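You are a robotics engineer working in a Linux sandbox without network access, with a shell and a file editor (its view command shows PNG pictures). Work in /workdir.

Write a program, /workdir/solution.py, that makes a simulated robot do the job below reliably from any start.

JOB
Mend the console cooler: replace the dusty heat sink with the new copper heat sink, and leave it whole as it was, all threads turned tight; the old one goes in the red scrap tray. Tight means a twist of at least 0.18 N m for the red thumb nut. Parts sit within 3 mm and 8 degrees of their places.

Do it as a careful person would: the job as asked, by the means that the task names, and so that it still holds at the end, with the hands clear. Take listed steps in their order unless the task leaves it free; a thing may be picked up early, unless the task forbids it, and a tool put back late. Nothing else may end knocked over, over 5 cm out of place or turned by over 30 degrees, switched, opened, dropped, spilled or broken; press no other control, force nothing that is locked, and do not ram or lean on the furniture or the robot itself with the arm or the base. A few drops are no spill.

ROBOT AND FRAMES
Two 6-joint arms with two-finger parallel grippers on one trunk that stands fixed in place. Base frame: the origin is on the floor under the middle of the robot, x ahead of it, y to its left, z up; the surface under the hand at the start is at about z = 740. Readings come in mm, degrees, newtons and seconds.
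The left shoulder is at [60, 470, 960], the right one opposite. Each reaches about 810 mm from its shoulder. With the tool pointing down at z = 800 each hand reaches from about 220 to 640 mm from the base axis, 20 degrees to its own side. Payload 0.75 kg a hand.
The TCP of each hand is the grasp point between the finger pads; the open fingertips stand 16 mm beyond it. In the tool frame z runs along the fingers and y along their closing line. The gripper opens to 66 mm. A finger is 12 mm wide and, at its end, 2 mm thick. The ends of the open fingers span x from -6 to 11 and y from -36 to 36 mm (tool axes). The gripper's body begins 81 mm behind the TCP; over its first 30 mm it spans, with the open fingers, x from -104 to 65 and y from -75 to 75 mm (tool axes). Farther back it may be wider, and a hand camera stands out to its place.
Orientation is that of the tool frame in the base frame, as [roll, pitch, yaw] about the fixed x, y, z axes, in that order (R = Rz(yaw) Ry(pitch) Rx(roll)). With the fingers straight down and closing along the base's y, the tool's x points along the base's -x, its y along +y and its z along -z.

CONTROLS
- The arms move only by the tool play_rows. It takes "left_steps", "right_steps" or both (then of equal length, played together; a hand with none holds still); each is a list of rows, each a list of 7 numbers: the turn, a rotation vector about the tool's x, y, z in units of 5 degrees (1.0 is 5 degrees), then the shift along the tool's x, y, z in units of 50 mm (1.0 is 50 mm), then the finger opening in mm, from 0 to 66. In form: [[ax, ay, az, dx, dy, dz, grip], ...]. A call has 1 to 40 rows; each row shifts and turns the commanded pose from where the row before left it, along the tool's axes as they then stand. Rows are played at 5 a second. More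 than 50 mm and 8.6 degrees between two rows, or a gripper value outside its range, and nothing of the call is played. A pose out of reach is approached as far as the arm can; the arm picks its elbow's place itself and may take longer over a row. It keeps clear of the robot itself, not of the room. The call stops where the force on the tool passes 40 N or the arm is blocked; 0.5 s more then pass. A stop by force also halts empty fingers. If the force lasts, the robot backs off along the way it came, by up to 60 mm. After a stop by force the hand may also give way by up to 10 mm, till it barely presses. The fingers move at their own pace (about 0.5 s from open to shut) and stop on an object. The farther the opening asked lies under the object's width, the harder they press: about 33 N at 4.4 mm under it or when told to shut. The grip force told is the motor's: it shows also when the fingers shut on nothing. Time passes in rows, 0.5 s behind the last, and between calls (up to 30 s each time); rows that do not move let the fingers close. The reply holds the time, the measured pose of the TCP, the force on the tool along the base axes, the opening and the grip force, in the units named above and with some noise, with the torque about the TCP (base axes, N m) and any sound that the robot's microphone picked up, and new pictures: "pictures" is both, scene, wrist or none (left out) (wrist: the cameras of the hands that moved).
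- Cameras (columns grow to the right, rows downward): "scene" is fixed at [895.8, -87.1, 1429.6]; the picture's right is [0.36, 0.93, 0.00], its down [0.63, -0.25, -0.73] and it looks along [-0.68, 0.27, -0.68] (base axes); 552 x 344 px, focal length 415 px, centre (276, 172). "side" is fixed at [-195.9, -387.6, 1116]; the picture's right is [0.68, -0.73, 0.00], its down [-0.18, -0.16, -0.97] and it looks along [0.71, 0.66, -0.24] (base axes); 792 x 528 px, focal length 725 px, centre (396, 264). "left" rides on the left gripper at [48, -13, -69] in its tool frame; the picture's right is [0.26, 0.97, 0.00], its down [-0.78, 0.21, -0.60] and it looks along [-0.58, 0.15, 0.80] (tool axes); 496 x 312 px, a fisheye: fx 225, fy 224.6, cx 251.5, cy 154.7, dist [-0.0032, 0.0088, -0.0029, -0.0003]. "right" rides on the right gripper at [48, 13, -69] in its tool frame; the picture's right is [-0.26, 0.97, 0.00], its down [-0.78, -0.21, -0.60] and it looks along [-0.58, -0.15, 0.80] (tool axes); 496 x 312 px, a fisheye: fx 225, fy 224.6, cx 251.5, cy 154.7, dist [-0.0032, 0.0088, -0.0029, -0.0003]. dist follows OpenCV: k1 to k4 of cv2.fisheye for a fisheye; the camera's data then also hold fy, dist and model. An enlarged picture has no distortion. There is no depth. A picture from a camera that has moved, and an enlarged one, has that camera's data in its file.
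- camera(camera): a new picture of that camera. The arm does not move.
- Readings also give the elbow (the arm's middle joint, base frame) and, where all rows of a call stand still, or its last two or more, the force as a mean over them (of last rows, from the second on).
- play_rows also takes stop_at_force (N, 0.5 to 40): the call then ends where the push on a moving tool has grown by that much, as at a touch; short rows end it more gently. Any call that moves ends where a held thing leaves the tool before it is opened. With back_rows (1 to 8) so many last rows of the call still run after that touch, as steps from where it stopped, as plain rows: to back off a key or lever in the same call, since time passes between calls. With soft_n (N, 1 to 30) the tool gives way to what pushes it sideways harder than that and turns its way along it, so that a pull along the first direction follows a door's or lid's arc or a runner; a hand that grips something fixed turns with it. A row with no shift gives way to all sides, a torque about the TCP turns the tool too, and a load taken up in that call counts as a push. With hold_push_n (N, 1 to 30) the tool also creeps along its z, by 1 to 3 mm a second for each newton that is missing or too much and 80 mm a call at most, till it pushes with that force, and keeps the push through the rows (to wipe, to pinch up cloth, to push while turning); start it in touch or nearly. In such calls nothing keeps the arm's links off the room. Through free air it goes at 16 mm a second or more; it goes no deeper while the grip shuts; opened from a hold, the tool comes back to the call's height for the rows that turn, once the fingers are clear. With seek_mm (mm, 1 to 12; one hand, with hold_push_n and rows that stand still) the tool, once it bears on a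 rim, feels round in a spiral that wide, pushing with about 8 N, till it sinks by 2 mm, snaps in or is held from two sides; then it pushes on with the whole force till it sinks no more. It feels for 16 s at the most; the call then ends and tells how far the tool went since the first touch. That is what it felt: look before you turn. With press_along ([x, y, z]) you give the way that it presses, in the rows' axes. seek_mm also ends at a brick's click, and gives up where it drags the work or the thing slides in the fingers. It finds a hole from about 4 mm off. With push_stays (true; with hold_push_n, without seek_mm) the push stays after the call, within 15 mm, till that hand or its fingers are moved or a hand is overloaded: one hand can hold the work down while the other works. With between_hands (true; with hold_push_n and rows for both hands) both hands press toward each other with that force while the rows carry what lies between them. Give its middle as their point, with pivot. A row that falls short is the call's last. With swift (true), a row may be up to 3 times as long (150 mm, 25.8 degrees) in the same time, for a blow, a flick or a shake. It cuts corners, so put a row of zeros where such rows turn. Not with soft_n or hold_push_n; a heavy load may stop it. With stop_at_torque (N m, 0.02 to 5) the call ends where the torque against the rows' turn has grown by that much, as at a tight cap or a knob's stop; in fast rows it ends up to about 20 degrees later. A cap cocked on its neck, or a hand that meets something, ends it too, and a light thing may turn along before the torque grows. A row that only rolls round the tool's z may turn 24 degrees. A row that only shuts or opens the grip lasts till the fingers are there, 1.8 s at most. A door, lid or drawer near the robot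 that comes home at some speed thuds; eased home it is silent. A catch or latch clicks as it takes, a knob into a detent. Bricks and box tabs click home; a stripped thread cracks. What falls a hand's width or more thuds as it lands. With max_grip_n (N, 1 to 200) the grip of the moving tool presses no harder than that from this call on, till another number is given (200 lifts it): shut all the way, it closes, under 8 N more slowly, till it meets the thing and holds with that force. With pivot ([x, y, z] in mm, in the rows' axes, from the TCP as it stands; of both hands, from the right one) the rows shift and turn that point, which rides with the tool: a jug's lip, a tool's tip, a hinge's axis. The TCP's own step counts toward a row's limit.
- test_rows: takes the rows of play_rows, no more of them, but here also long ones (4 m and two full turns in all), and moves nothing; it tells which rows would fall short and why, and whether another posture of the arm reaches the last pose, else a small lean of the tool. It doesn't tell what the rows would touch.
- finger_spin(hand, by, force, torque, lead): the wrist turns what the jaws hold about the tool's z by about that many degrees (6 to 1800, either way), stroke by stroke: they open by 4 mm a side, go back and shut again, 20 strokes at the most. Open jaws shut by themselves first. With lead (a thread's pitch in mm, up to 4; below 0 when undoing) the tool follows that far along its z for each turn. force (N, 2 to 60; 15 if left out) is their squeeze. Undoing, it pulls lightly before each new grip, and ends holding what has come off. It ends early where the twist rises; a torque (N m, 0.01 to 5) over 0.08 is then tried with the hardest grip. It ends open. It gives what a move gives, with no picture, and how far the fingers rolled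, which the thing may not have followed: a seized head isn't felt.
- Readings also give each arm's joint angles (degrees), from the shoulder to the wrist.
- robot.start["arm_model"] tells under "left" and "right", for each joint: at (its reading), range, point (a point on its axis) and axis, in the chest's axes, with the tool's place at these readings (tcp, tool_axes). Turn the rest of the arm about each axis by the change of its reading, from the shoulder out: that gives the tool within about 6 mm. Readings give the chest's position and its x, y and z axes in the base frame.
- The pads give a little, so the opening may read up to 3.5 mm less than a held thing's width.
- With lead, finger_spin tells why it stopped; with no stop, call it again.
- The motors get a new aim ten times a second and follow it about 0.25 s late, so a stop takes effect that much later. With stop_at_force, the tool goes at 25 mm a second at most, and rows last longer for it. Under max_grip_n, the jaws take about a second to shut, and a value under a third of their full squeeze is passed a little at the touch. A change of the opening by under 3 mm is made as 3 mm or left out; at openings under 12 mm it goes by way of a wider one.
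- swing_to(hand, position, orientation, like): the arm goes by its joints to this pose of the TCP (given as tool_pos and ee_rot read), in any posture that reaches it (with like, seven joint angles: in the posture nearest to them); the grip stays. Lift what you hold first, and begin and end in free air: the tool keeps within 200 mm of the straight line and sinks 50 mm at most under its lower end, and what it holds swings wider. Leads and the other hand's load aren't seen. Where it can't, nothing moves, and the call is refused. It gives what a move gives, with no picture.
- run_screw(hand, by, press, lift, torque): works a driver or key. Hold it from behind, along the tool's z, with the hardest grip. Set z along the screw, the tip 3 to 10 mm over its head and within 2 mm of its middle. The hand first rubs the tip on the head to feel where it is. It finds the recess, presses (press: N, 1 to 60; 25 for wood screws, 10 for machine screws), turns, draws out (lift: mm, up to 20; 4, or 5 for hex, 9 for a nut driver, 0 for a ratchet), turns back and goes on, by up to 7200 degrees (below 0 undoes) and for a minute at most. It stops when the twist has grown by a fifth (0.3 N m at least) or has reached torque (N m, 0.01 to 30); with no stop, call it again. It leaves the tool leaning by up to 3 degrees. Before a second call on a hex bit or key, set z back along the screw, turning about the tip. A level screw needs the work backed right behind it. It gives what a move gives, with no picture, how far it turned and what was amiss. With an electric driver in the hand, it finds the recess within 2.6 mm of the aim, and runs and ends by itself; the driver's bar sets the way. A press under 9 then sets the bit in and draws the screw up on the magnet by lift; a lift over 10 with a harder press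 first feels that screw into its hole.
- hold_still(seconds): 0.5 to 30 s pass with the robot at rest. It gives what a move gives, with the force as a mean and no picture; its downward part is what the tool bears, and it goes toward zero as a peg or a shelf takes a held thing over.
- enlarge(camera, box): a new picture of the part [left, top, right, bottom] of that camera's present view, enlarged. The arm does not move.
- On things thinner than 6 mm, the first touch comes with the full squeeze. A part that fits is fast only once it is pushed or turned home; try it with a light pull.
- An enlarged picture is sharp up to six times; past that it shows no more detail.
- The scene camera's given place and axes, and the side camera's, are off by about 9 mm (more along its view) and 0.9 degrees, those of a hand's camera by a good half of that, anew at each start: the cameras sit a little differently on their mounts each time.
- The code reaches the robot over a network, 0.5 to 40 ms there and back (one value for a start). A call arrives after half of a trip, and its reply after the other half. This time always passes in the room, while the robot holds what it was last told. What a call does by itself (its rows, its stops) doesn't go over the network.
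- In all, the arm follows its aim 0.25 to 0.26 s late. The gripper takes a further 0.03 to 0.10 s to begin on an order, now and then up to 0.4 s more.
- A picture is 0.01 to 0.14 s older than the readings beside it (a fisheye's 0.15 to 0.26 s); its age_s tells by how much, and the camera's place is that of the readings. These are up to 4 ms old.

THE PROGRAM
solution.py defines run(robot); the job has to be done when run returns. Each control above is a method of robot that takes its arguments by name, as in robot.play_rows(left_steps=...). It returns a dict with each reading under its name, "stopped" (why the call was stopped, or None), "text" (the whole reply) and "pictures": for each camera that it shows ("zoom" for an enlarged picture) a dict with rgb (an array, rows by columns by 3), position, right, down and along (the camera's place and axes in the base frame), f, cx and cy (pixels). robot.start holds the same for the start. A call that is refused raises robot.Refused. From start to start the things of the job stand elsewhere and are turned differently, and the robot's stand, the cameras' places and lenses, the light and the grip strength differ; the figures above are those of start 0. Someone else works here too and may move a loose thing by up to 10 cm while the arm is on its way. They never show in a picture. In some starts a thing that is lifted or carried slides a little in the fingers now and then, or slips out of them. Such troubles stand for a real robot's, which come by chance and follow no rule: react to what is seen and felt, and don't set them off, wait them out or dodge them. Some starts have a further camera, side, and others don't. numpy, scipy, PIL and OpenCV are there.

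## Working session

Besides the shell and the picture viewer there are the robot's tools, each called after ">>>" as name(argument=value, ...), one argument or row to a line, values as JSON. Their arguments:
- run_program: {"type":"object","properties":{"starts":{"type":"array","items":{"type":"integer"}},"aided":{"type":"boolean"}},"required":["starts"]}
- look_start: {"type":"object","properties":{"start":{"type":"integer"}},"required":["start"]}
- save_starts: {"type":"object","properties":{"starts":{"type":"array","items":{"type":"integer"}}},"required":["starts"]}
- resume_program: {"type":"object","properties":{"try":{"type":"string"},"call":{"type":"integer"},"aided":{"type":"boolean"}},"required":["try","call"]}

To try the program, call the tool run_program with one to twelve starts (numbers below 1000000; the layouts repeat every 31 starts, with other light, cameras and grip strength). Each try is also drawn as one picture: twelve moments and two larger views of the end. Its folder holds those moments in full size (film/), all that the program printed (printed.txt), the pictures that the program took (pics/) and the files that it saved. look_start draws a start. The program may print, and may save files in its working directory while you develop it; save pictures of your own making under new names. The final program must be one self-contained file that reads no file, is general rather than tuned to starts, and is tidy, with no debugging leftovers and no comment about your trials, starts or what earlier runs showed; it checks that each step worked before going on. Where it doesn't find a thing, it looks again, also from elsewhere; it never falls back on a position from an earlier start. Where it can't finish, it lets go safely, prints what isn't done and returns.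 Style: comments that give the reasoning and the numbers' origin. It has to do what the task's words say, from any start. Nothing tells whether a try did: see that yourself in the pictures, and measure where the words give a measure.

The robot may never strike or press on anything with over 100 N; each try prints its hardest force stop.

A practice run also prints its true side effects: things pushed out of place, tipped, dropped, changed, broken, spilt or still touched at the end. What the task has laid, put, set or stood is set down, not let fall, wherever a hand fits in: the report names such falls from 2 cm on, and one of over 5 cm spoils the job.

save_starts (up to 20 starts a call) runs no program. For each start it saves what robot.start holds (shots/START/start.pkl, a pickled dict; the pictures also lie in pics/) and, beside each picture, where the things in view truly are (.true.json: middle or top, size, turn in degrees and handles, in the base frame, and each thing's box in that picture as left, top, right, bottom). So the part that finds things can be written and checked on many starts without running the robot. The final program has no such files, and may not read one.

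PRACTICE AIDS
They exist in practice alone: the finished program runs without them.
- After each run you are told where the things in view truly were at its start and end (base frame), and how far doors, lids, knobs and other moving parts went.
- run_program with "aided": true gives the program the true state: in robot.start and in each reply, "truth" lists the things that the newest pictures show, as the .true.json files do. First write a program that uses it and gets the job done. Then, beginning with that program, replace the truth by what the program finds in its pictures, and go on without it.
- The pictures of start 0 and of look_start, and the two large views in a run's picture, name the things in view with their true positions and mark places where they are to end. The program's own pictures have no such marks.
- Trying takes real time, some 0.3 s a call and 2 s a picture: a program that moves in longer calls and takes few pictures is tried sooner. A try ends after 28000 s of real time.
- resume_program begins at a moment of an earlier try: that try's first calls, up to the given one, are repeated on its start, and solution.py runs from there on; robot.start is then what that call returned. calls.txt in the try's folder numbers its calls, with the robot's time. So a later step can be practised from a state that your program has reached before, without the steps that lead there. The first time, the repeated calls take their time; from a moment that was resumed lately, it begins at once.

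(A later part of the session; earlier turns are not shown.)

```bash
cd /workdir; python3 -c "
from PIL import Image
import json
for s in (5,11,19,8,25,3):
    for t in json.load(open(f'shots/{s}/pics/000_scene.true.json'))['things']+json.load(open(f'shots/{s}/pics/000_right.true.json'))['things']:
        if 'copper' in t['name']: print(s,t)
W=Image.new('RGB',(552*3,344*4))
for i in range(12):
    W.paste(Image.open(f'shots/{i+12}/pics/000_scene.png'),(552*(i%3),344*(i//3)))
W.save('/tmp/b.png')
W=Image.new('RGB',(496*4,312*4))
for i in range(8):
    W.paste(Image.open(f'shots/{i}/pics/000_left.png'),(496*(2*i%4),312*(2*i//4)))
    W.paste(Image.open(f'shots/{i}/pics/000_right.png'),(496*((2*i+1)%4),312*(2*i//4)))
W.save('/tmp/c.png')
import pickle
for s in range(31):
    st=pickle.load(open(f'shots/{s}/start.pkl','rb'))
    print(s,[(c,p['rgb'].shape[:2],p['f'],p['cx'],p['cy']) for c,p in st['pictures'].items()], st['chest position'])
"
```

```text
5 {'name': 'copper heat sink', 'centre': [273.0, -431.0, 764.0], 'size': [54.0, 54.0, 32.0], 'yaw': 38.0, 'tilt': 17, 'foot_top_z': [740.0, 789.0], 'box': [412, 264, 460, 300]}
5 {'name': 'copper heat sink', 'centre': [273.0, -431.0, 764.0], 'size': [54.0, 54.0, 32.0], 'yaw': 38.0, 'tilt': 17, 'foot_top_z': [740.0, 789.0], 'box': [144, -24, 209, 39]}
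11 {'name': 'copper heat sink', 'centre': [493.0, -239.0, 766.0], 'size': [54.0, 54.0, 32.0], 'yaw': 120.0, 'tilt': 16, 'foot_top_z': [740.0, 792.0], 'box': [241, 269, 267, 298]}
11 {'name': 'copper heat sink', 'centre': [493.0, -239.0, 766.0], 'size': [54.0, 54.0, 32.0], 'yaw': 120.0, 'tilt': 16, 'foot_top_z': [740.0, 792.0], 'box': [204, 146, 246, 184]}
19 {'name': 'copper heat sink', 'centre': [528.0, -213.0, 766.0], 'size': [54.0, 54.0, 32.0], 'yaw': 82.0, 'tilt': 22, 'foot_top_z': [740.0, 793.0], 'box': [424, 252, 468, 285]}
19 {'name': 'copper heat sink', 'centre': [528.0, -213.0, 766.0], 'size': [54.0, 54.0, 32.0], 'yaw': 82.0, 'tilt': 22, 'foot_top_z': [740.0, 793.0], 'box': [185, 155, 214, 185]}
8 {'name': 'copper heat sink', 'centre': [293.0, -453.0, 768.0], 'size': [54.0, 54.0, 32.0], 'yaw': -117.0, 'tilt': 0, 'foot_top_z': [752.0, 784.0], 'box': [400, 289, 446, 336]}
8 {'name': 'copper heat sink', 'centre': [293.0, -453.0, 768.0], 'size': [54.0, 54.0, 32.0], 'yaw': -117.0, 'tilt': 0, 'foot_top_z': [752.0, 784.0], 'box': [162, -22, 217, 30]}
25 {'name': 'copper heat sink', 'centre': [244.0, -445.0, 768.0], 'size': [54.0, 54.0, 32.0], 'yaw': 140.0, 'tilt': 0, 'foot_top_z': [752.0, 784.0], 'box': [374, 112, 405, 141]}
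25 {'name': 'copper heat sink', 'centre': [244.0, -445.0, 768.0], 'size': [54.0, 54.0, 32.0], 'yaw': 140.0, 'tilt': 0, 'foot_top_z': [752.0, 784.0], 'box': [104, -27, 161, 31]}
3 {'name': 'copper heat sink', 'centre': [322.0, -398.0, 768.0], 'size': [54.0, 54.0, 32.0], 'yaw': 125.0, 'tilt': 0, 'foot_top_z': [752.0, 784.0], 'box': [273, 132, 304, 159]}
3 {'name': 'copper heat sink', 'centre': [322.0, -398.0, 768.0], 'size': [54.0, 54.0, 32.0], 'yaw': 125.0, 'tilt': 0, 'foot_top_z': [752.0, 784.0], 'box': [138, 11, 193, 66]}
0 [('scene', (344, 552), 415.2, 276.0, 172.0), ('right', (312, 496), 225.0, 251.5, 154.7), ('left', (312, 496), 225.0, 251.5, 154.7), ('side', (528, 792), 725.3, 396.0, 264.0)] [0.0, 0.1, 960.1]
1 [('scene', (344, 552), 472.6, 276.0, 172.0), ('right', (312, 496), 225.0, 251.5, 154.7), ('left', (312, 496), 225.0, 251.5, 154.7), ('side', (528, 792), 725.3, 396.0, 264.0)] [0.0, 0.1, 960.0]
2 [('scene', (344, 552), 396.2, 276.0, 172.0), ('right', (312, 496), 225.0, 251.5, 154.7), ('left', (312, 496), 225.0, 251.5, 154.7), ('side', (528, 792), 658.3, 396.0, 264.0)] [-0.0, 0.0, 959.9]
3 [('scene', (344, 552), 432.8, 276.0, 172.0), ('right', (312, 496), 225.0, 251.5, 154.7), ('left', (312, 496), 225.0, 251.5, 154.7), ('side', (528, 792), 725.3, 396.0, 264.0)] [0.0, -0.1, 960.0]
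4 [('scene', (344, 552), 472.6, 276.0, 172.0), ('right', (312, 496), 225.0, 251.5, 154.7), ('left', (312, 496), 225.0, 251.5, 154.7), ('side', (528, 792), 725.3, 396.0, 264.0)] [0.0, -0.0, 960.1]
5 [('scene', (344, 552), 472.6, 276.0, 172.0), ('right', (312, 496), 225.0, 251.5, 154.7), ('left', (312, 496), 225.0, 251.5, 154.7), ('side', (528, 792), 657.3, 396.0, 264.0)] [-0.0, 0.0, 959.9]
6 [('scene', (344, 552), 421.5, 276.0, 172.0), ('right', (312, 496), 225.0, 251.5, 154.7), ('left', (312, 496), 225.0, 251.5, 154.7), ('side', (528, 792), 725.3, 396.0, 264.0)] [0.0, 0.0, 960.0]
7 [('scene', (344, 552), 463.8, 276.0, 172.0), ('right', (312, 496), 225.0, 251.5, 154.7), ('left', (312, 496), 225.0, 251.5, 154.7), ('side', (528, 792), 725.3, 396.0, 264.0)] [0.2, 0.0, 959.9]
8 [('scene', (344, 552), 472.6, 276.0, 172.0), ('right', (312, 496), 225.0, 251.5, 154.7), ('left', (312, 496), 225.0, 251.5, 154.7), ('side', (528, 792), 725.3, 396.0, 264.0)] [0.2, -0.1, 959.9]
9 [('scene', (344, 552), 425.3, 276.0, 172.0), ('right', (312, 496), 225.0, 251.5, 154.7), ('left', (312, 496), 225.0, 251.5, 154.7), ('side', (528, 792), 725.3, 396.0, 264.0)] [0.0, 0.1, 960.2]
10 [('scene', (344, 552), 472.6, 276.0, 172.0), ('right', (312, 496), 225.0, 251.5, 154.7), ('left', (312, 496), 225.0, 251.5, 154.7), ('side', (528, 792), 725.3, 396.0, 264.0)] [0.1, 0.1, 959.9]
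11 [('scene', (344, 552), 472.6, 276.0, 172.0), ('right', (312, 496), 225.0, 251.5, 154.7), ('left', (312, 496), 225.0, 251.5, 154.7), ('side', (528, 792), 725.3, 396.0, 264.0)] [0.0, 0.0, 959.9]
12 [('scene', (344, 552), 472.6, 276.0, 172.0), ('right', (312, 496), 225.0, 251.5, 154.7), ('left', (312, 496), 225.0, 251.5, 154.7), ('side', (528, 792), 725.3, 396.0, 264.0)] [0.1, -0.0, 959.9]
13 [('scene', (344, 552), 472.6, 276.0, 172.0), ('right', (312, 496), 225.0, 251.5, 154.7), ('left', (312, 496), 225.0, 251.5, 154.7), ('side', (528, 792), 725.3, 396.0, 264.0)] [-0.1, 0.0, 959.9]
14 [('scene', (344, 552), 469.8, 276.0, 172.0), ('right', (312, 496), 225.0, 251.5, 154.7), ('left', (312, 496), 225.0, 251.5, 154.7), ('side', (528, 792), 725.3, 396.0, 264.0)] [0.0, 0.0, 959.9]
15 [('scene', (344, 552), 451.7, 276.0, 172.0), ('right', (312, 496), 225.0, 251.5, 154.7), ('left', (312, 496), 225.0, 251.5, 154.7), ('side', (528, 792), 725.3, 396.0, 264.0)] [0.1, -0.1, 960.1]
16 [('scene', (344, 552), 387.9, 276.0, 172.0), ('right', (312, 496), 225.0, 251.5, 154.7), ('left', (312, 496), 225.0, 251.5, 154.7), ('side', (528, 792), 725.3, 396.0, 264.0)] [0.0, -0.2, 959.7]
17 [('scene', (344, 552), 468.2, 276.0, 172.0), ('right', (312, 496), 225.0, 251.5, 154.7), ('left', (312, 496), 225.0, 251.5, 154.7), ('side', (528, 792), 700.4, 396.0, 264.0)] [-0.1, -0.0, 959.9]
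18 [('scene', (344, 552), 383.0, 276.0, 172.0), ('right', (312, 496), 225.0, 251.5, 154.7), ('left', (312, 496), 225.0, 251.5, 154.7), ('side', (528, 792), 725.3, 396.0, 264.0)] [-0.1, 0.0, 959.9]
19 [('scene', (344, 552), 472.6, 276.0, 172.0), ('right', (312, 496), 225.0, 251.5, 154.7), ('left', (312, 496), 225.0, 251.5, 154.7), ('side', (528, 792), 725.3, 396.0, 264.0)] [-0.0, -0.1, 960.0]
20 [('scene', (344, 552), 426.8, 276.0, 172.0), ('right', (312, 496), 225.0, 251.5, 154.7), ('left', (312, 496), 225.0, 251.5, 154.7), ('side', (528, 792), 725.3, 396.0, 264.0)] [0.1, -0.0, 959.8]
21 [('scene', (344, 552), 472.6, 276.0, 172.0), ('right', (312, 496), 225.0, 251.5, 154.7), ('left', (312, 496), 225.0, 251.5, 154.7), ('side', (528, 792), 725.3, 396.0, 264.0)] [0.1, -0.1, 959.8]
22 [('scene', (344, 552), 422.5, 276.0, 172.0), ('right', (312, 496), 225.0, 251.5, 154.7), ('left', (312, 496), 225.0, 251.5, 154.7), ('side', (528, 792), 725.3, 396.0, 264.0)] [-0.1, 0.1, 959.8]
23 [('scene', (344, 552), 397.8, 276.0, 172.0), ('right', (312, 496), 225.0, 251.5, 154.7), ('left', (312, 496), 225.0, 251.5, 154.7), ('side', (528, 792), 725.3, 396.0, 264.0)] [-0.0, 0.1, 960.0]
24 [('scene', (344, 552), 472.6, 276.0, 172.0), ('right', (312, 496), 225.0, 251.5, 154.7), ('left', (312, 496), 225.0, 251.5, 154.7), ('side', (528, 792), 725.3, 396.0, 264.0)] [-0.0, 0.1, 960.1]
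25 [('scene', (344, 552), 472.6, 276.0, 172.0), ('right', (312, 496), 225.0, 251.5, 154.7), ('left', (312, 496), 225.0, 251.5, 154.7), ('side', (528, 792), 725.3, 396.0, 264.0)] [-0.1, 0.2, 960.0]
26 [('scene', (344, 552), 432.4, 276.0, 172.0), ('right', (312, 496), 225.0, 251.5, 154.7), ('left', (312, 496), 225.0, 251.5, 154.7), ('side', (528, 792), 725.3, 396.0, 264.0)] [0.0, -0.3, 959.9]
27 [('scene', (344, 552), 405.4, 276.0, 172.0), ('right', (312, 496), 225.0, 251.5, 154.7), ('left', (312, 496), 225.0, 251.5, 154.7), ('side', (528, 792), 725.3, 396.0, 264.0)] [-0.0, -0.1, 959.9]
28 [('scene', (344, 552), 368.8, 276.0, 172.0), ('right', (312, 496), 225.0, 251.5, 154.7), ('left', (312, 496), 225.0, 251.5, 154.7), ('side', (528, 792), 725.3, 396.0, 264.0)] [-0.0, -0.1, 960.0]
29 [('scene', (344, 552), 472.6, 276.0, 172.0), ('right', (312, 496), 225.0, 251.5, 154.7), ('left', (312, 496), 225.0, 251.5, 154.7), ('side', (528, 792), 725.3, 396.0, 264.0)] [-0.1, 0.1, 960.0]
30 [('scene', (344, 552), 472.6, 276.0, 172.0), ('right', (312, 496), 225.0, 251.5, 154.7), ('left', (312, 496), 225.0, 251.5, 154.7), ('side', (528, 792), 725.3, 396.0, 264.0)] [-0.1, 0.1, 960.0]
```

View /tmp/b.png

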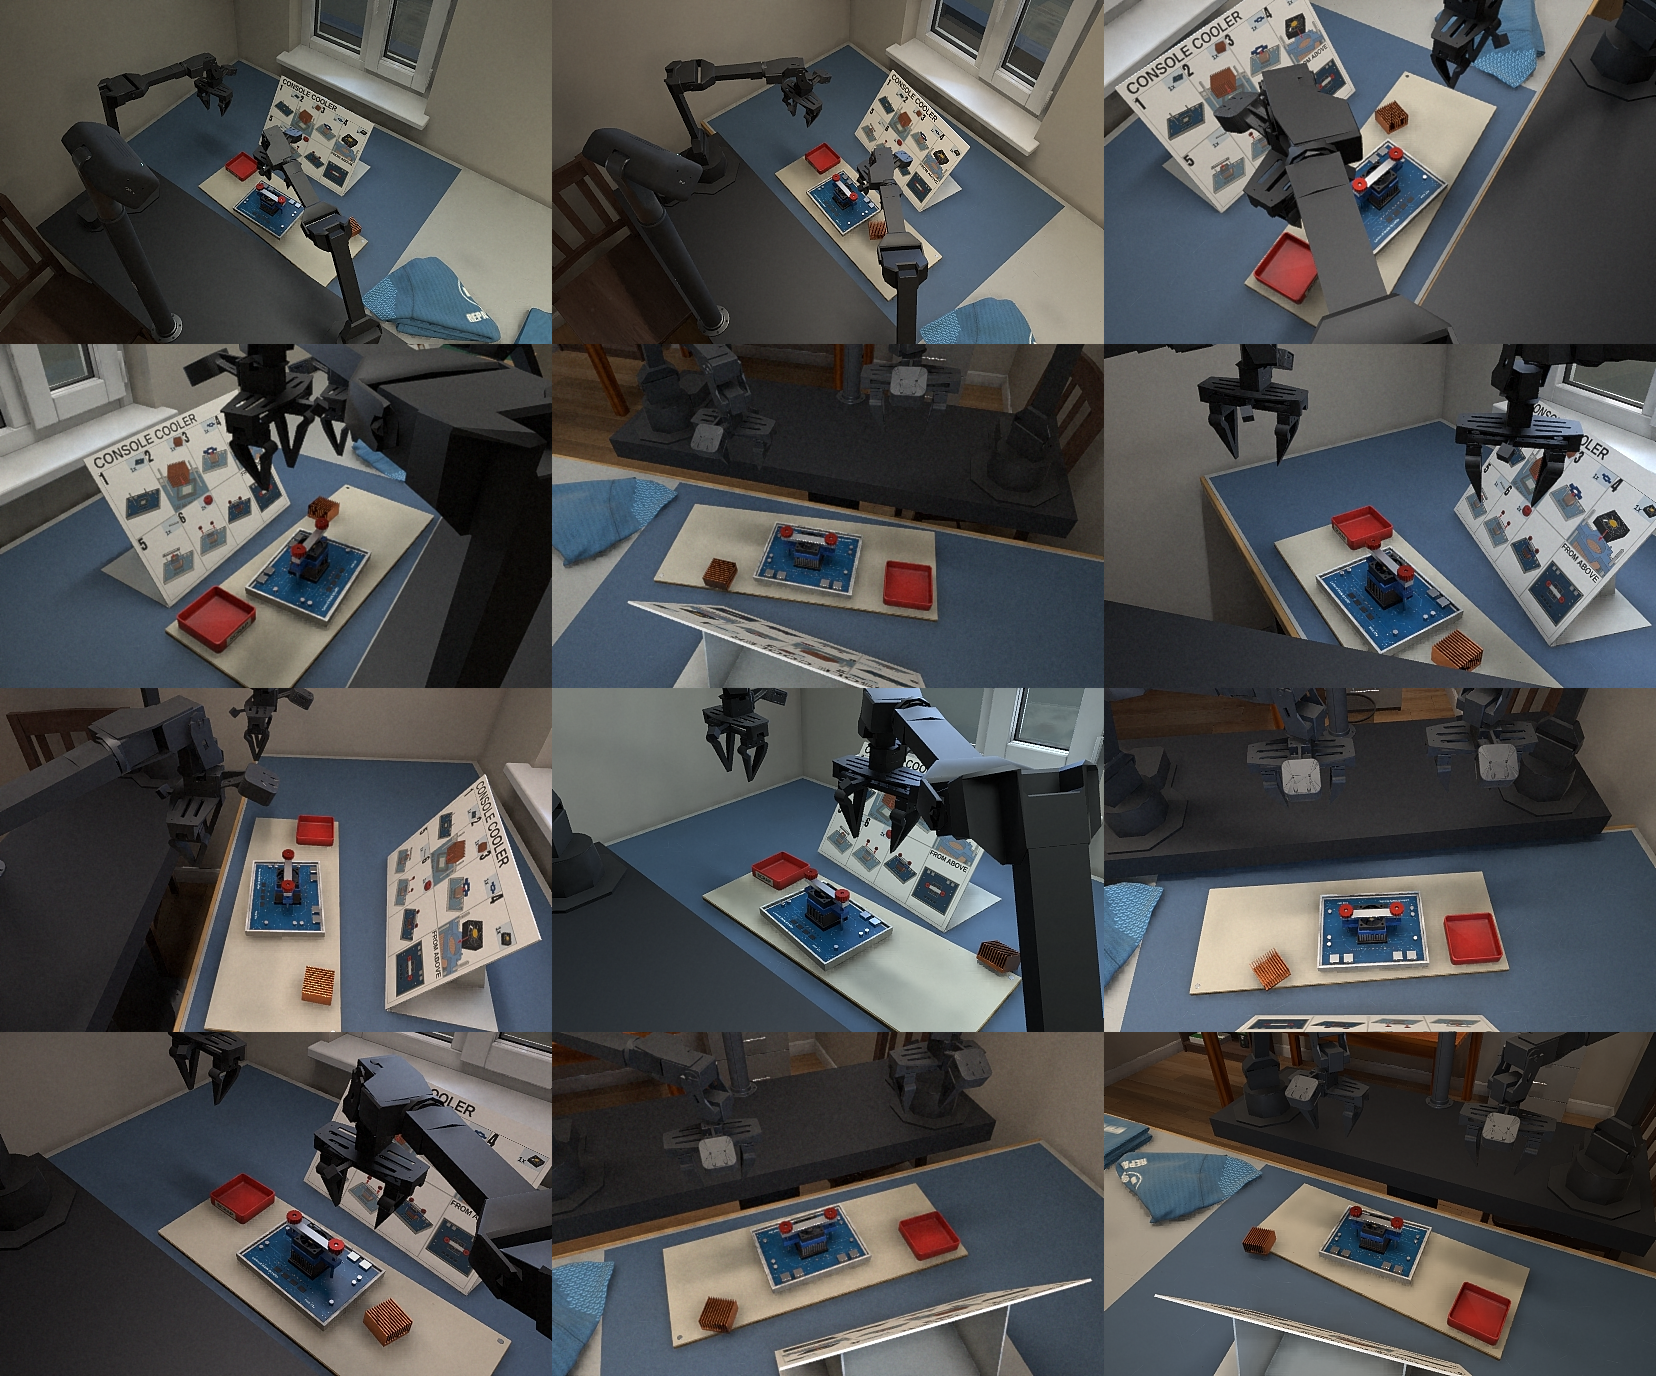

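View /tmp/c.png

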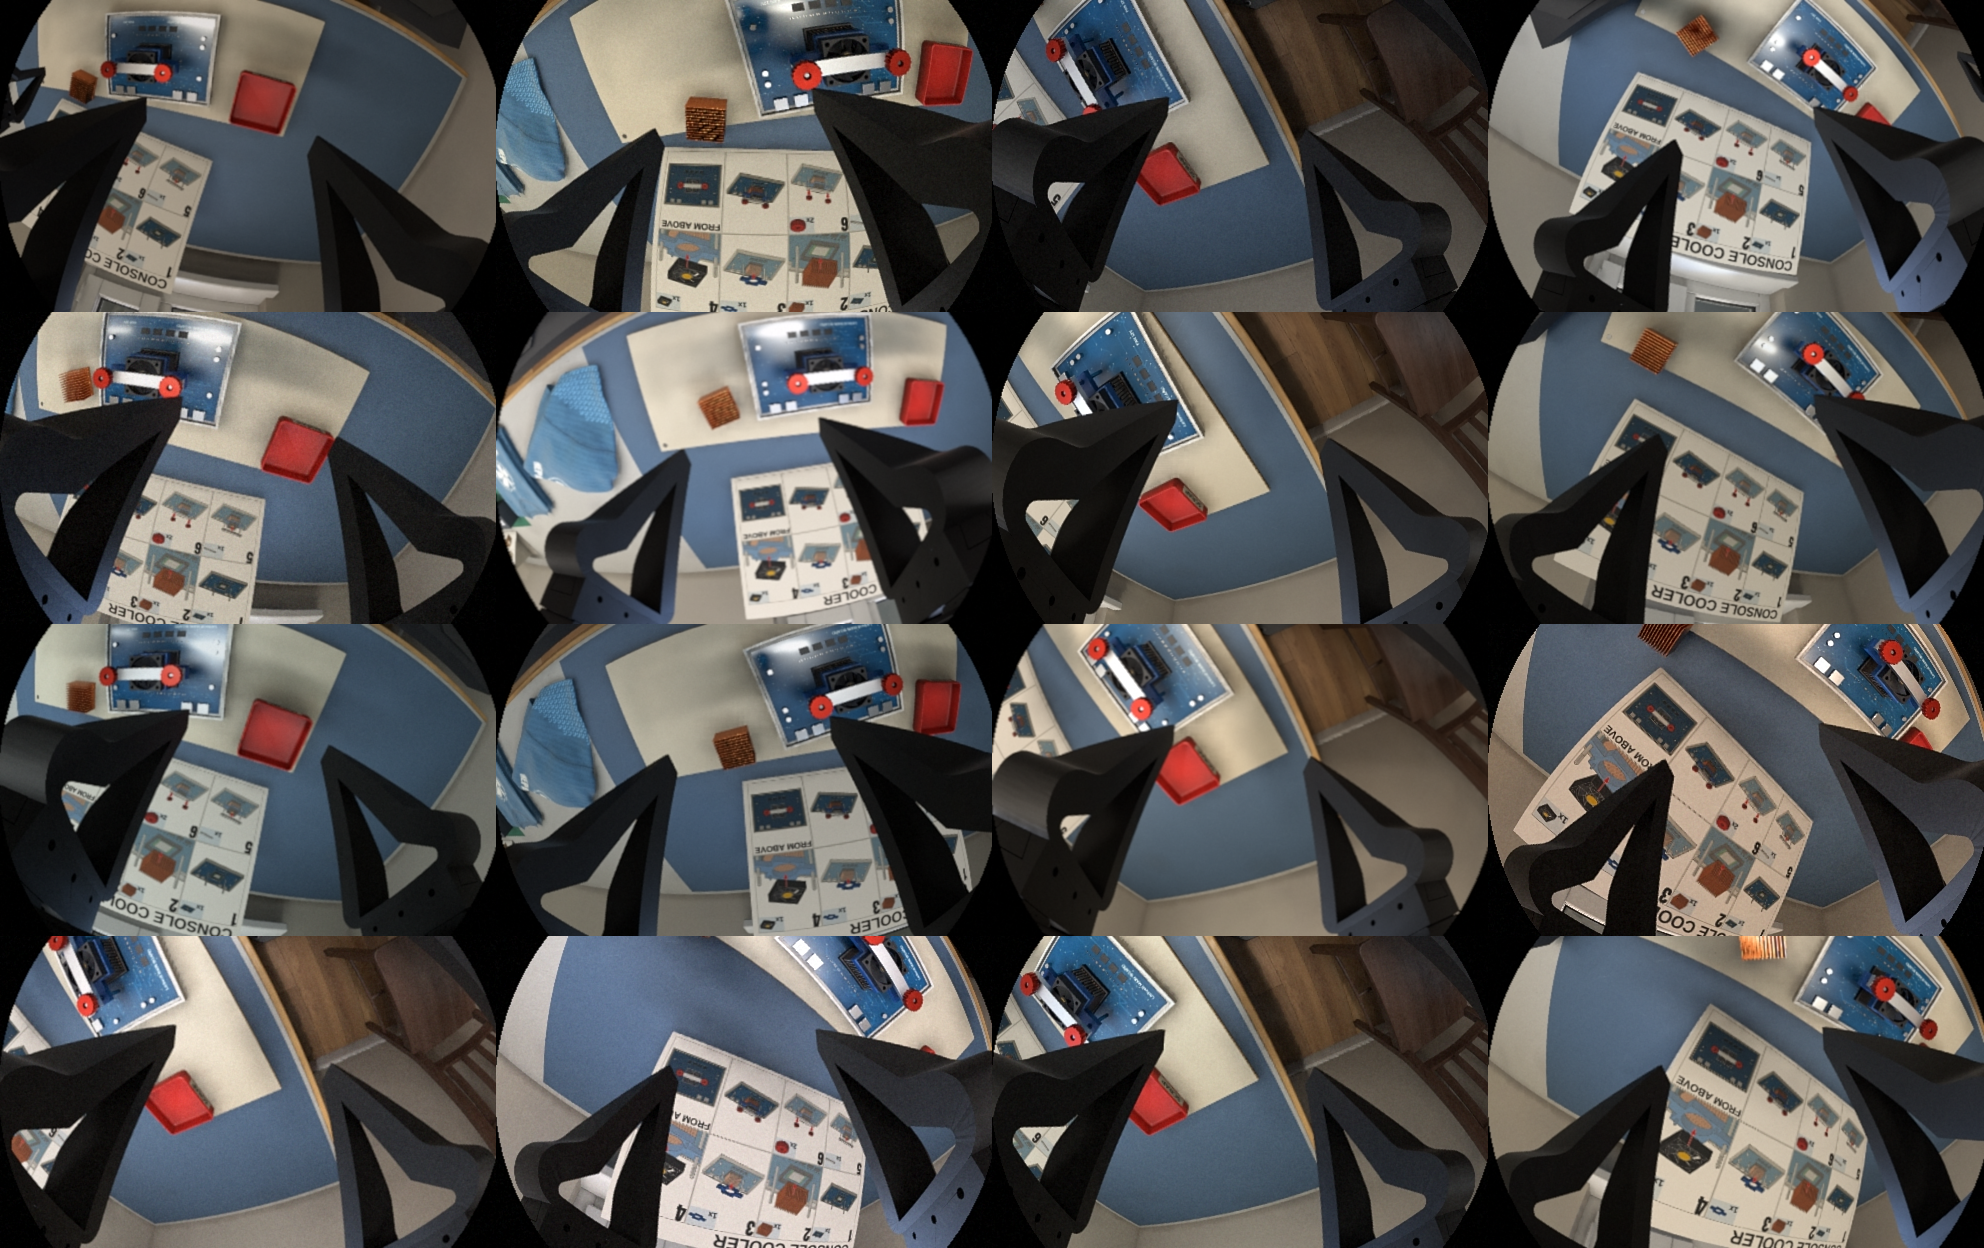

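```bash
cd /workdir; mkdir -p dev; cat > dev/lib0.py <<'E'
import numpy as np, cv2, pickle, time
from scipy.spatial.transform import Rotation as Rot
np.set_printoptions(precision=2, suppress=True, linewidth=160)
def rpy(a): return Rot.from_euler('xyz', a, degrees=True).as_matrix()
def down(yaw): return rpy([180,0,180+yaw])
def rv(R): return np.degrees(Rot.from_matrix(R).as_rotvec())
class Arm:
    def __init__(s, robot, h):
        s.r=robot; s.h=h; s.last=robot.start; s.cp,s.cR=s.read(); s.grip=s.last[h+'_opening']
    def read(s): return np.array(s.last[s.h+'_tool_pos']), rpy(s.last[s.h+'_ee_rot'])
    def rows(s,p,R,step=30,grip=None,n=None):
        if grip is not None: s.grip=grip
        w=Rot.from_matrix(s.cR.T@R).as_rotvec()
        n=n or int(max(1,np.ceil(np.linalg.norm(p-s.cp)/step),np.ceil(np.degrees(np.linalg.norm(w))/8)))
        out=[];d=(p-s.cp)/n;Rc=s.cR
        for i in range(n):
            out.append([*map(float,np.degrees(w)/n/5),*map(float,Rc.T@d/50),float(s.grip)])
            Rc=Rc@Rot.from_rotvec(w/n).as_matrix()
        s.cp,s.cR=np.array(p,float),R
        return out
    def go(s,p,R,step=30,grip=None,still=0,**k):
        rows=s.rows(np.array(p,float),R,step,grip)+[[0,0,0,0,0,0,float(s.grip)]]*still
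        for i in range(0,len(rows),40):
            s.last=s.r.play_rows(**{s.h+'_steps':rows[i:i+40]},**k)
        s.report(); return s.last
    def report(s,tag=''):
        p,R=s.read()
        print(tag,'t',s.last['time'],'cmd',s.cp,'read-cmd',p-s.cp,'rot',rv(R@s.cR.T),'F',s.last[s.h+'_force'],'T',s.last[s.h+'_wrist_torque'],'open',s.last[s.h+'_opening'],s.last[s.h+'_gripper_force'],'stop',s.last['stopped'])
E
cat dev/lib0.py > solution.py; cat >> solution.py <<'E'
def run(robot):
    log=[]
    print(robot.start['truth'])
    r=robot.enlarge(camera='side',box=[365,310,497,440]); print(r['text']); print({k:(v if k!='rgb' else v.shape) for k,v in r['pictures']['zoom'].items()})
    robot.enlarge(camera='side',box=[535,185,700,300])
    robot.enlarge(camera='side',box=[660,200,792,345])
    robot.enlarge(camera='side',box=[450,260,660,400])
    robot.enlarge(camera='side',box=[555,395,660,480])
    A=Arm(robot,'right'); L=Arm(robot,'left')
    L.go([250,430,1089],down(0))
    r=A.go([374,102,980],down(0),pictures='wrist'); print(r['text']); log.append(r)
    r=robot.enlarge(camera='right',box=[150,0,350,126]); print(r['text']); print({k:(v if k!='rgb' else v.shape) for k,v in r['pictures']['zoom'].items()}); log.append(r)
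    r=A.go([374,102,900],down(4),pictures='wrist'); log.append(r)
    r=robot.enlarge(camera='right',box=[120,0,380,163]); log.append(r)
    r=robot.enlarge(camera='right',box=[0,0,496,312]); log.append(r);print({k:(v if k!='rgb' else v.shape) for k,v in r['pictures']['zoom'].items()})
    # small steps: does the command persist, how does the arm follow?
    for ax in range(3):
        for d in (1,1,1,1,1,1,-1,-1,-1,-1,-1,-1):
            p=A.cp.copy(); p[ax]+=d
            A.go(p,A.cR)
    for i in range(3): A.go(A.cp,A.cR)
    r=A.go([320,102,900],down(4),pictures='wrist'); log.append(r)
    r=robot.enlarge(camera='right',box=[120,40,380,203]); log.append(r)
    r=A.go([320,102,900],down(4),grip=0,still=4,pictures='wrist'); log.append(r)
    r=robot.enlarge(camera='right',box=[190,70,320,170]); log.append(r)
    pickle.dump(log,open('log.pkl','wb'))
E
```

```text
(no output)
```

>>> run_program(
  starts=[0],
  aided=true,
)

```text
start 0: the program ran to its end; ended at 36 s after 54 calls; force stops 0; side effects: none; picture: runs/003_start0/film.png
truly, at the start (base frame, mm): open games console middle [369.0, 101.0, 801.0], turned -86.0 degrees; copper heat sink middle [449.0, -75.0, 768.0], turned -17.0 degrees; blue air collar middle [374.0, 102.0, 813.0], turned -86.0 degrees; processor fan middle [374.0, 102.0, 822.0], turned -86.0 degrees; clamp bar middle [374.0, 102.0, 834.0], turned -86.0 degrees; red thumb nut middle [371.0, 149.0, 846.0], turned -86.0 degrees; red thumb nut middle [377.0, 54.0, 846.0], turned -86.0 degrees; dusty heat sink middle [374.0, 102.0, 787.0], turned -86.0 degrees; scrap tray top [416.0, 305.0, 756.0], turned -91.0 degrees; beige job board middle [356.0, 62.0, 746.0], turned -91.0 degrees; console cooler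 leaflet middle [635.0, 13.0, 873.0], turned -102.0 degrees; red scrap tray middle [416.0, 305.0, 766.0], turned -91.0 degrees
truly, at the end (base frame, mm): open games console middle [369.0, 101.0, 801.0], turned -86.0 degrees; copper heat sink middle [449.0, -75.0, 768.0], turned -17.0 degrees; blue air collar middle [374.0, 102.0, 813.0], turned -86.0 degrees; processor fan middle [374.0, 102.0, 822.0], turned -86.0 degrees; clamp bar middle [374.0, 102.0, 834.0], turned -86.0 degrees; red thumb nut middle [371.0, 149.0, 846.0], turned -86.0 degrees; red thumb nut middle [377.0, 54.0, 846.0], turned -86.0 degrees; dusty heat sink middle [374.0, 102.0, 787.0], turned -86.0 degrees; scrap tray top [416.0, 305.0, 756.0], turned -91.0 degrees; beige job board middle [356.0, 62.0, 746.0], turned -91.0 degrees; console cooler leaflet middle [635.0, 13.0, 873.0], turned -102.0 degrees; red scrap tray middle [416.0, 305.0, 766.0], turned -91.0 degrees
 [374. 102. 901.] read-cmd [-21.5 -95.5 -12.7] rot [-1.78  1.08  0.12] F [10.1, 16.6, -0.3] T [-0.19, 0.16, 0.0] open 66.0 0.1 stop None
 t 23.8 cmd [374. 102. 902.] read-cmd [-21.5 -95.5 -13.4] rot [-1.78  1.08  0.12] F [6.6, 10.1, -1.8] T [0.09, -0.02, -0.03] open 66.0 0.1 stop None
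 t 24.5 cmd [374. 102. 903.] read-cmd [-21.5 -95.8 -14.1] rot [-1.79  1.18  0.12] F [3.6, 4.8, -3.9] T [0.28, -0.12, -0.02] open 66.0 0.1 stop None
 t 25.3 cmd [374. 102. 904.] read-cmd [-21.7 -96.2 -14.8] rot [-1.99  1.16  0.12] F [1.9, 4.0, -5.0] T [0.24, -0.15, -0.02] open 66.0 0.1 stop None
 t 26.0 cmd [374. 102. 905.] read-cmd [-22.2 -96.2 -15.4] rot [-1.99  1.16  0.12] F [0.2, 3.1, -5.3] T [0.26, -0.16, -0.02] open 66.0 0.1 stop None
 t 26.7 cmd [374. 102. 906.] read-cmd [-21.7 -95.9 -14.4] rot [-1.89  1.17  0.12] F [5.1, 8.4, -3.7] T [0.21, -0.14, -0.02] open 66.0 0.1 stop None
 t 27.5 cmd [374. 102. 905.] read-cmd [-21.6 -95.8 -11.9] rot [-1.78  1.08  0.12] F [-1.2, -1.3, -3.7] T [0.26, -0.13, -0.01] open 66.0 0.1 stop None
 t 28.2 cmd [374. 102. 904.] read-cmd [-21.6 -95.8 -10.7] rot [-1.68  1.08  0.12] F [6.0, 9.8, -0.8] T [-0.02, 0.05, 0.01] open 66.0 0.2 stop None
 t 28.9 cmd [374. 102. 903.] read-cmd [-21.5 -95.8  -9.5] rot [-1.68  1.08  0.12] F [8.3, 14.0, 0.3] T [-0.19, 0.11, -0.02] open 66.0 0.0 stop None
 t 29.7 cmd [374. 102. 902.] read-cmd [-21.7 -96.2 -11.3] rot [-1.78  1.08  0.12] F [11.7, 19.3, 0.0] T [-0.23, 0.15, 0.0] open 66.0 0.0 stop None
 t 30.4 cmd [374. 102. 901.] read-cmd [-21.6 -96.1 -10.2] rot [-1.78  1.08  0.12] F [3.3, 7.1, -0.9] T [-0.17, 0.12, 0.04] open 66.0 0.1 stop None
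 t 31.1 cmd [374. 102. 900.] read-cmd [-21.5 -95.9  -9. ] rot [-1.68  1.08  0.12] F [5.1, 8.4, -1.4] T [-0.22, 0.15, -0.01] open 66.0 0.1 stop None
 t 31.9 cmd [374. 102. 900.] read-cmd [-21.5 -95.9  -8.8] rot [-1.68  1.08  0.12] F [4.2, 6.6, -0.5] T [-0.22, 0.15, 0.05] open 66.0 0.0 stop None
 t 32.6 cmd [374. 102. 900.] read-cmd [-21.5 -96.1  -8.6] rot [-1.67  0.98  0.12] F [5.2, 6.8, -0.8] T [-0.23, 0.1, 0.0] open 66.0 0.1 stop None
 t 33.3 cmd [374. 102. 900.] read-cmd [-21.5 -96.1  -8.4] rot [-1.67  0.98  0.12] F [5.0, 7.9, -0.7] T [-0.21, 0.13, 0.01] open 66.0 0.1 stop None
 t 34.3 cmd [320. 102. 900.] read-cmd [-20.6 -96.7  -9.6] rot [-1.77  0.87  0.51] F [8.4, 15.2, -0.7] T [-0.23, 0.13, 0.04] open 66.0 0.1 stop None
 t 36.2 cmd [320. 102. 900.] read-cmd [-19.9 -97.3  -9.7] rot [-1.77  0.88  0.21] F [6.2, 14.3, -0.7] T [-0.26, 0.04, 0.01] open 0.0 24.5 stop None
```

```bash
cd /workdir; ls -R runs | head -60; cut -c1-260 runs/003_start0/printed.txt | head -120
```

```text
runs:
003_start0

runs/003_start0:
calls.txt
film
film.png
log.pkl
pics
printed.txt
solution.py

runs/003_start0/film:
00_0s.png
01_5s.png
02_5s.png
03_11s.png
04_16s.png
05_21s.png
06_21s.png
07_26s.png
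08_31s.png
09_36s.png
10_36s.png
11_36s.png

runs/003_start0/pics:
000_left.json
000_left.png
000_right.json
000_right.png
000_scene.json
000_scene.png
000_side.json
000_side.png
001_zoom.json
001_zoom.png
002_zoom.json
002_zoom.png
003_zoom.json
003_zoom.png
004_zoom.json
004_zoom.png
005_zoom.json
005_zoom.png
007_right.json
007_right.png
008_zoom.json
008_zoom.png
009_right.json
009_right.png
010_zoom.json
010_zoom.png
011_zoom.json
011_zoom.png
057_right.json
057_right.png
058_zoom.json
058_zoom.png
059_right.json
[{'name': 'open games console', 'centre': [369.0, 101.0, 801.0], 'size': [216.0, 166.0, 98.0], 'yaw': -86.0, 'tilt': 0, 'foot_top_z': [752.0, 850.0]}, {'name': 'copper heat sink', 'centre': [449.0, -75.0, 768.0], 'size': [54.0, 54.0, 32.0], 'yaw': -17.0, 'tilt
4.06 times; it has an f, cx and cy of its own
{'position': array([-195.9, -387.6, 1116. ]), 'right': array([ 0.68, -0.73,  0.  ]), 'down': array([-0.18, -0.16, -0.97]), 'along': array([ 0.71,  0.66, -0.24]), 'f': 2946.0, 'cx': 253.8, 'cy': -186.8, 'age_s': 0.099, 'rgb': (528, 792, 3)}
 t 2.3 cmd [ 250.  430. 1089.] read-cmd [ 1.2 -1.1 -1.3] rot [-0.5 -0.3 -0. ] F [4.5, -1.1, 3.7] T [0.06, 0.0, 0.01] open 66.0 0.1 stop None
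 t 3.2 cmd [374. 102. 980.] read-cmd [-19.2 -95.5   4.4] rot [-0.5  0.2  0.3] F [-3.3, -6.3, -1.4] T [0.18, -0.19, 0.0] open 66.0 0.0 stop None
time: 3.2
left_tool_pos: [251.1, 429.0, 1087.6]
left_ee_rot: [-179.5, 0.3, -180.0]
left_force: [5.1, -0.5, 2.2]
left_wrist_torque: [-0.08, -0.13, -0.03]
left_opening: 66.0
left_gripper_force: 0.0
left_joint angles: [11.7, -31.0, 0.0, 113.4, 0.5, 97.2, 11.7]
left_elbow: [-41.0, 490.9, 1247.9]
right_tool_pos: [354.8, 6.5, 984.4]
right_ee_rot: [-179.5, -0.2, -179.7]
right_force: [-3.3, -6.3, -1.4]
right_wrist_torque: [0.18, -0.19, 0.0]
right_opening: 66.0
right_gripper_force: 0.0
right_joint angles: [58.3, 54.9, 0.0, 15.7, 0.0, 110.1, 58.0]
right_elbow: [207.0, -232.1, 1083.9]
right hand out of reach, approached as far as the arm can: row 1 (row 1: the arm is stretched; short by 17.0 mm and 0.0 degrees)
right joints allow a turn about the tool's z of: [110.0, -230.0]
chest position: [0.0, 0.1, 960.1]
chest axes: [[1.0, 0.0, 0.0], [0.0, 1.0, 0.0], [0.0, 0.0, 1.0]]
1.90 times; it has an f, cx and cy of its own
{'position': array([ 307. ,   20.5, 1054.9]), 'right': array([ 0.25,  0.97, -0.01]), 'down': array([ 0.78, -0.2 ,  0.6 ]), 'along': array([ 0.57, -0.16, -0.8 ]), 'f': 427.6, 'cx': 252.3, 'cy': 468.1, 'age_s': 0.16, 'rgb': (496, 496, 3)}
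 t 4.5 cmd [374. 102. 900.] read-cmd [-20.3 -96.   -9. ] rot [-1.57  1.   -0.29] F [11.4, 16.6, 0.0] T [-0.14, 0.17, -0.01] open 66.0 0.1 stop None
{'position': array([306.4,  18.3, 962.3]), 'right': array([ 0.19,  0.98, -0.03]), 'down': array([ 0.8 , -0.14,  0.59]), 'along': array([ 0.57, -0.14, -0.81]), 'f': 115.7, 'cx': 247.8, 'cy': 247.8, 'age_s': 0.186, 'rgb': (496, 496, 3)}
 t 5.3 cmd [375. 102. 900.] read-cmd [-21.3 -95.9  -8.8] rot [-1.57  0.99 -0.09] F [7.5, 13.3, 0.1] T [-0.23, 0.15, -0.04] open 66.0 0.1 stop None
 t 6.0 cmd [376. 102. 900.] read-cmd [-21.5 -95.1  -7.1] rot [-1.37  0.91  0.11] F [-3.9, -4.4, -2.7] T [0.24, -0.12, 0.01] open 66.0 0.1 stop None
 t 6.8 cmd [377. 102. 900.] read-cmd [-21.6 -95.3  -5.1] rot [-1.26  0.81  0.01] F [-4.4, -6.2, -3.8] T [0.27, -0.09, 0.02] open 66.0 0.0 stop None
 t 7.5 cmd [378. 102. 900.] read-cmd [-21.5 -95.2  -3.3] rot [-1.05  0.73  0.01] F [-5.0, -7.5, -3.6] T [0.23, -0.13, -0.02] open 66.0 0.0 stop None
 t 8.2 cmd [379. 102. 900.] read-cmd [-21.  -94.4  -0.3] rot [-0.84  0.54  0.  ] F [-7.8, -11.3, -2.5] T [0.28, -0.1, -0.03] open 66.0 0.2 stop None
 t 9.1 cmd [380. 102. 900.] read-cmd [-19.5 -94.    3.3] rot [-0.53  0.36  0.  ] F [-5.7, -7.6, -0.6] T [0.1, -0.05, -0.03] open 66.0 0.2 stop None
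 t 9.9 cmd [379. 102. 900.] read-cmd [-18.5 -94.1   3.1] rot [-0.53  0.36  0.1 ] F [3.3, 4.5, 2.8] T [-0.18, 0.14, -0.01] open 66.0 0.1 stop None
 t 10.6 cmd [378. 102. 900.] read-cmd [-18.5 -95.6  -1.5] rot [-0.95  0.63  0.11] F [5.5, 8.1, 2.7] T [-0.24, 0.18, 0.01] open 66.0 0.1 stop None
 t 11.3 cmd [377. 102. 900.] read-cmd [-18.1 -96.9  -4.7] rot [-1.26  0.81  0.11] F [8.5, 11.8, 1.4] T [-0.19, 0.18, 0.05] open 66.0 0.1 stop None
 t 12.1 cmd [376. 102. 900.] read-cmd [-18.3 -96.3  -4.5] rot [-1.26  0.81  0.21] F [4.8, 6.5, 0.7] T [-0.16, 0.14, -0.01] open 66.0 0.0 stop None
 t 12.8 cmd [375. 102. 900.] read-cmd [-17.4 -96.2  -4.4] rot [-1.26  0.81  0.11] F [0.5, 0.7, -1.4] T [0.12, -0.05, 0.03] open 66.0 0.0 stop None
 t 13.5 cmd [374. 102. 900.] read-cmd [-18.  -95.9  -6.1] rot [-1.37  0.91  0.11] F [9.7, 13.9, 1.3] T [-0.22, 0.19, 0.03] open 66.0 0.2 stop None
 t 14.3 cmd [374. 103. 900.] read-cmd [-18.2 -96.9  -6.3] rot [-1.37  0.91  0.11] F [5.3, 6.9, 0.8] T [-0.13, 0.07, 0.06] open 66.0 0.1 stop None
 t 15.0 cmd [374. 104. 900.] read-cmd [-17.8 -96.1  -3.2] rot [-0.95  0.63  0.11] F [-5.2, -9.1, -2.8] T [0.27, -0.1, 0.05] open 66.0 0.0 stop None
 t 15.7 cmd [374. 105. 900.] read-cmd [-17.2 -95.8   0.1] rot [-0.73  0.45  0.1 ] F [-8.1, -12.4, -2.1] T [0.25, -0.09, 0.03] open 66.0 0.2 stop None
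 t 16.5 cmd [374. 106. 900.] read-cmd [-18.2 -95.5   2. ] rot [-0.53  0.36  0.2 ] F [-9.3, -15.0, -1.9] T [0.26, -0.12, 0.03] open 66.0 0.0 stop None
 t 17.2 cmd [374. 107. 900.] read-cmd [-18.1 -95.5   2.4] rot [-0.53  0.36  0.1 ] F [-9.3, -15.2, -2.5] T [0.25, -0.15, 0.03] open 66.0 0.0 stop None
 t 17.9 cmd [374. 108. 900.] read-cmd [-18.  -95.4   2.7] rot [-0.53  0.36  0.1 ] F [-9.6, -14.7, -2.0] T [0.24, -0.12, 0.02] open 66.0 0.0 stop None
 t 18.7 cmd [374. 107. 900.] read-cmd [-18.  -94.4   2.7] rot [-0.53  0.36  0.1 ] F [-8.4, -14.9, -1.7] T [0.23, -0.14, 0.06] open 66.0 0.0 stop None
 t 19.4 cmd [374. 106. 900.] read-cmd [-18.  -93.4   2.6] rot [-0.53  0.36  0.1 ] F [2.4, 4.8, 3.1] T [-0.24, 0.14, -0.03] open 66.0 0.1 stop None
 t 20.1 cmd [374. 105. 900.] read-cmd [-19.6 -95.3  -5.6] rot [-1.26  0.81  0.11] F [8.3, 13.0, 1.2] T [-0.23, 0.17, 0.02] open 66.0 0.1 stop None
 t 20.9 cmd [374. 104. 900.] read-cmd [-20.5 -96.  -10. ] rot [-1.68  1.08  0.12] F [10.5, 17.3, 0.3] T [-0.25, 0.16, -0.02] open 66.0 0.2 stop None
 t 21.6 cmd [374. 103. 900.] read-cmd [-21.  -95.7 -11.8] rot [-1.89  1.17  0.12] F [11.1, 18.1, -0.3] T [-0.22, 0.12, 0.03] open 66.0 0.0 stop None
 t 22.3 cmd [374. 102. 900.] read-cmd [-21.5 -95.5 -11.8] rot [-1.78  1.08  0.12] F [11.5, 18.6, -1.0] T [-0.2, 0.19, 0.04] open 66.0 0.1 stop None
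 t 23.1 cmd [374. 102. 901.] read-cmd [-21.5 -95.5 -12.7] rot [-1.78  1.08  0.12] F [10.1, 16.6, -0.3] T [-0.19, 0.16, 0.0] open 66.0 0.1 stop None
 t 23.8 cmd [374. 102. 902.] read-cmd [-21.5 -95.5 -13.4] rot [-1.78  1.08  0.12] F [6.6, 10.1, -1.8] T [0.09, -0.02, -0.03] open 66.0 0.1 stop None
 t 24.5 cmd [374. 102. 903.] read-cmd [-21.5 -95.8 -14.1] rot [-1.79  1.18  0.12] F [3.6, 4.8, -3.9] T [0.28, -0.12, -0.02] open 66.0 0.1 stop None
 t 25.3 cmd [374. 102. 904.] read-cmd [-21.7 -96.2 -14.8] rot [-1.99  1.16  0.12] F [1.9, 4.0, -5.0] T [0.24, -0.15, -0.02] open 66.0 0.1 stop None
 t 26.0 cmd [374. 102. 905.] read-cmd [-22.2 -96.2 -15.4] rot [-1.99  1.16  0.12] F [0.2, 3.1, -5.3] T [0.26, -0.16, -0.02] open 66.0 0.1 stop None
 t 26.7 cmd [374. 102. 906.] read-cmd [-21.7 -95.9 -14.4] rot [-1.89  1.17  0.12] F [5.1, 8.4, -3.7] T [0.21, -0.14, -0.02] open 66.0 0.1 stop None
 t 27.5 cmd [374. 102. 905.] read-cmd [-21.6 -95.8 -11.9] rot [-1.78  1.08  0.12] F [-1.2, -1.3, -3.7] T [0.26, -0.13, -0.01] open 66.0 0.1 stop None
 t 28.2 cmd [374. 102. 904.] read-cmd [-21.6 -95.8 -10.7] rot [-1.68  1.08  0.12] F [6.0, 9.8, -0.8] T [-0.02, 0.05, 0.01] open 66.0 0.2 stop None
 t 28.9 cmd [374. 102. 903.] read-cmd [-21.5 -95.8  -9.5] rot [-1.68  1.08  0.12] F [8.3, 14.0, 0.3] T [-0.19, 0.11, -0.02] open 66.0 0.0 stop None
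 t 29.7 cmd [374. 102. 902.] read-cmd [-21.7 -96.2 -11.3] rot [-1.78  1.08  0.12] F [11.7, 19.3, 0.0] T [-0.23, 0.15, 0.0] open 66.0 0.0 stop None
 t 30.4 cmd [374. 102. 901.] read-cmd [-21.6 -96.1 -10.2] rot [-1.78  1.08  0.12] F [3.3, 7.1, -0.9] T [-0.17, 0.12, 0.04] open 66.0 0.1 stop None
 t 31.1 cmd [374. 102. 900.] read-cmd [-21.5 -95.9  -9. ] rot [-1.68  1.08  0.12] F [5.1, 8.4, -1.4] T [-0.22, 0.15, -0.01] open 66.0 0.1 stop None
 t 31.9 cmd [374. 102. 900.] read-cmd [-21.5 -95.9  -8.8] rot [-1.68  1.08  0.12] F [4.2, 6.6, -0.5] T [-0.22, 0.15, 0.05] open 66.0 0.0 stop None
 t 32.6 cmd [374. 102. 900.] read-cmd [-21.5 -96.1  -8.6] rot [-1.67  0.98  0.12] F [5.2, 6.8, -0.8] T [-0.23, 0.1, 0.0] open 66.0 0.1 stop None
 t 33.3 cmd [374. 102. 900.] read-cmd [-21.5 -96.1  -8.4] rot [-1.67  0.98  0.12] F [5.0, 7.9, -0.7] T [-0.21, 0.13, 0.01] open 66.0 0.1 stop None
 t 34.3 cmd [320. 102. 900.] read-cmd [-20.6 -96.7  -9.6] rot [-1.77  0.87  0.51] F [8.4, 15.2, -0.7] T [-0.23, 0.13, 0.04] open 66.0 0.1 stop None
 t 36.2 cmd [320. 102. 900.] read-cmd [-19.9 -97.3  -9.7] rot [-1.77  0.88  0.21] F [6.2, 14.3, -0.7] T [-0.26, 0.04, 0.01] open 0.0 24.5 stop None
```

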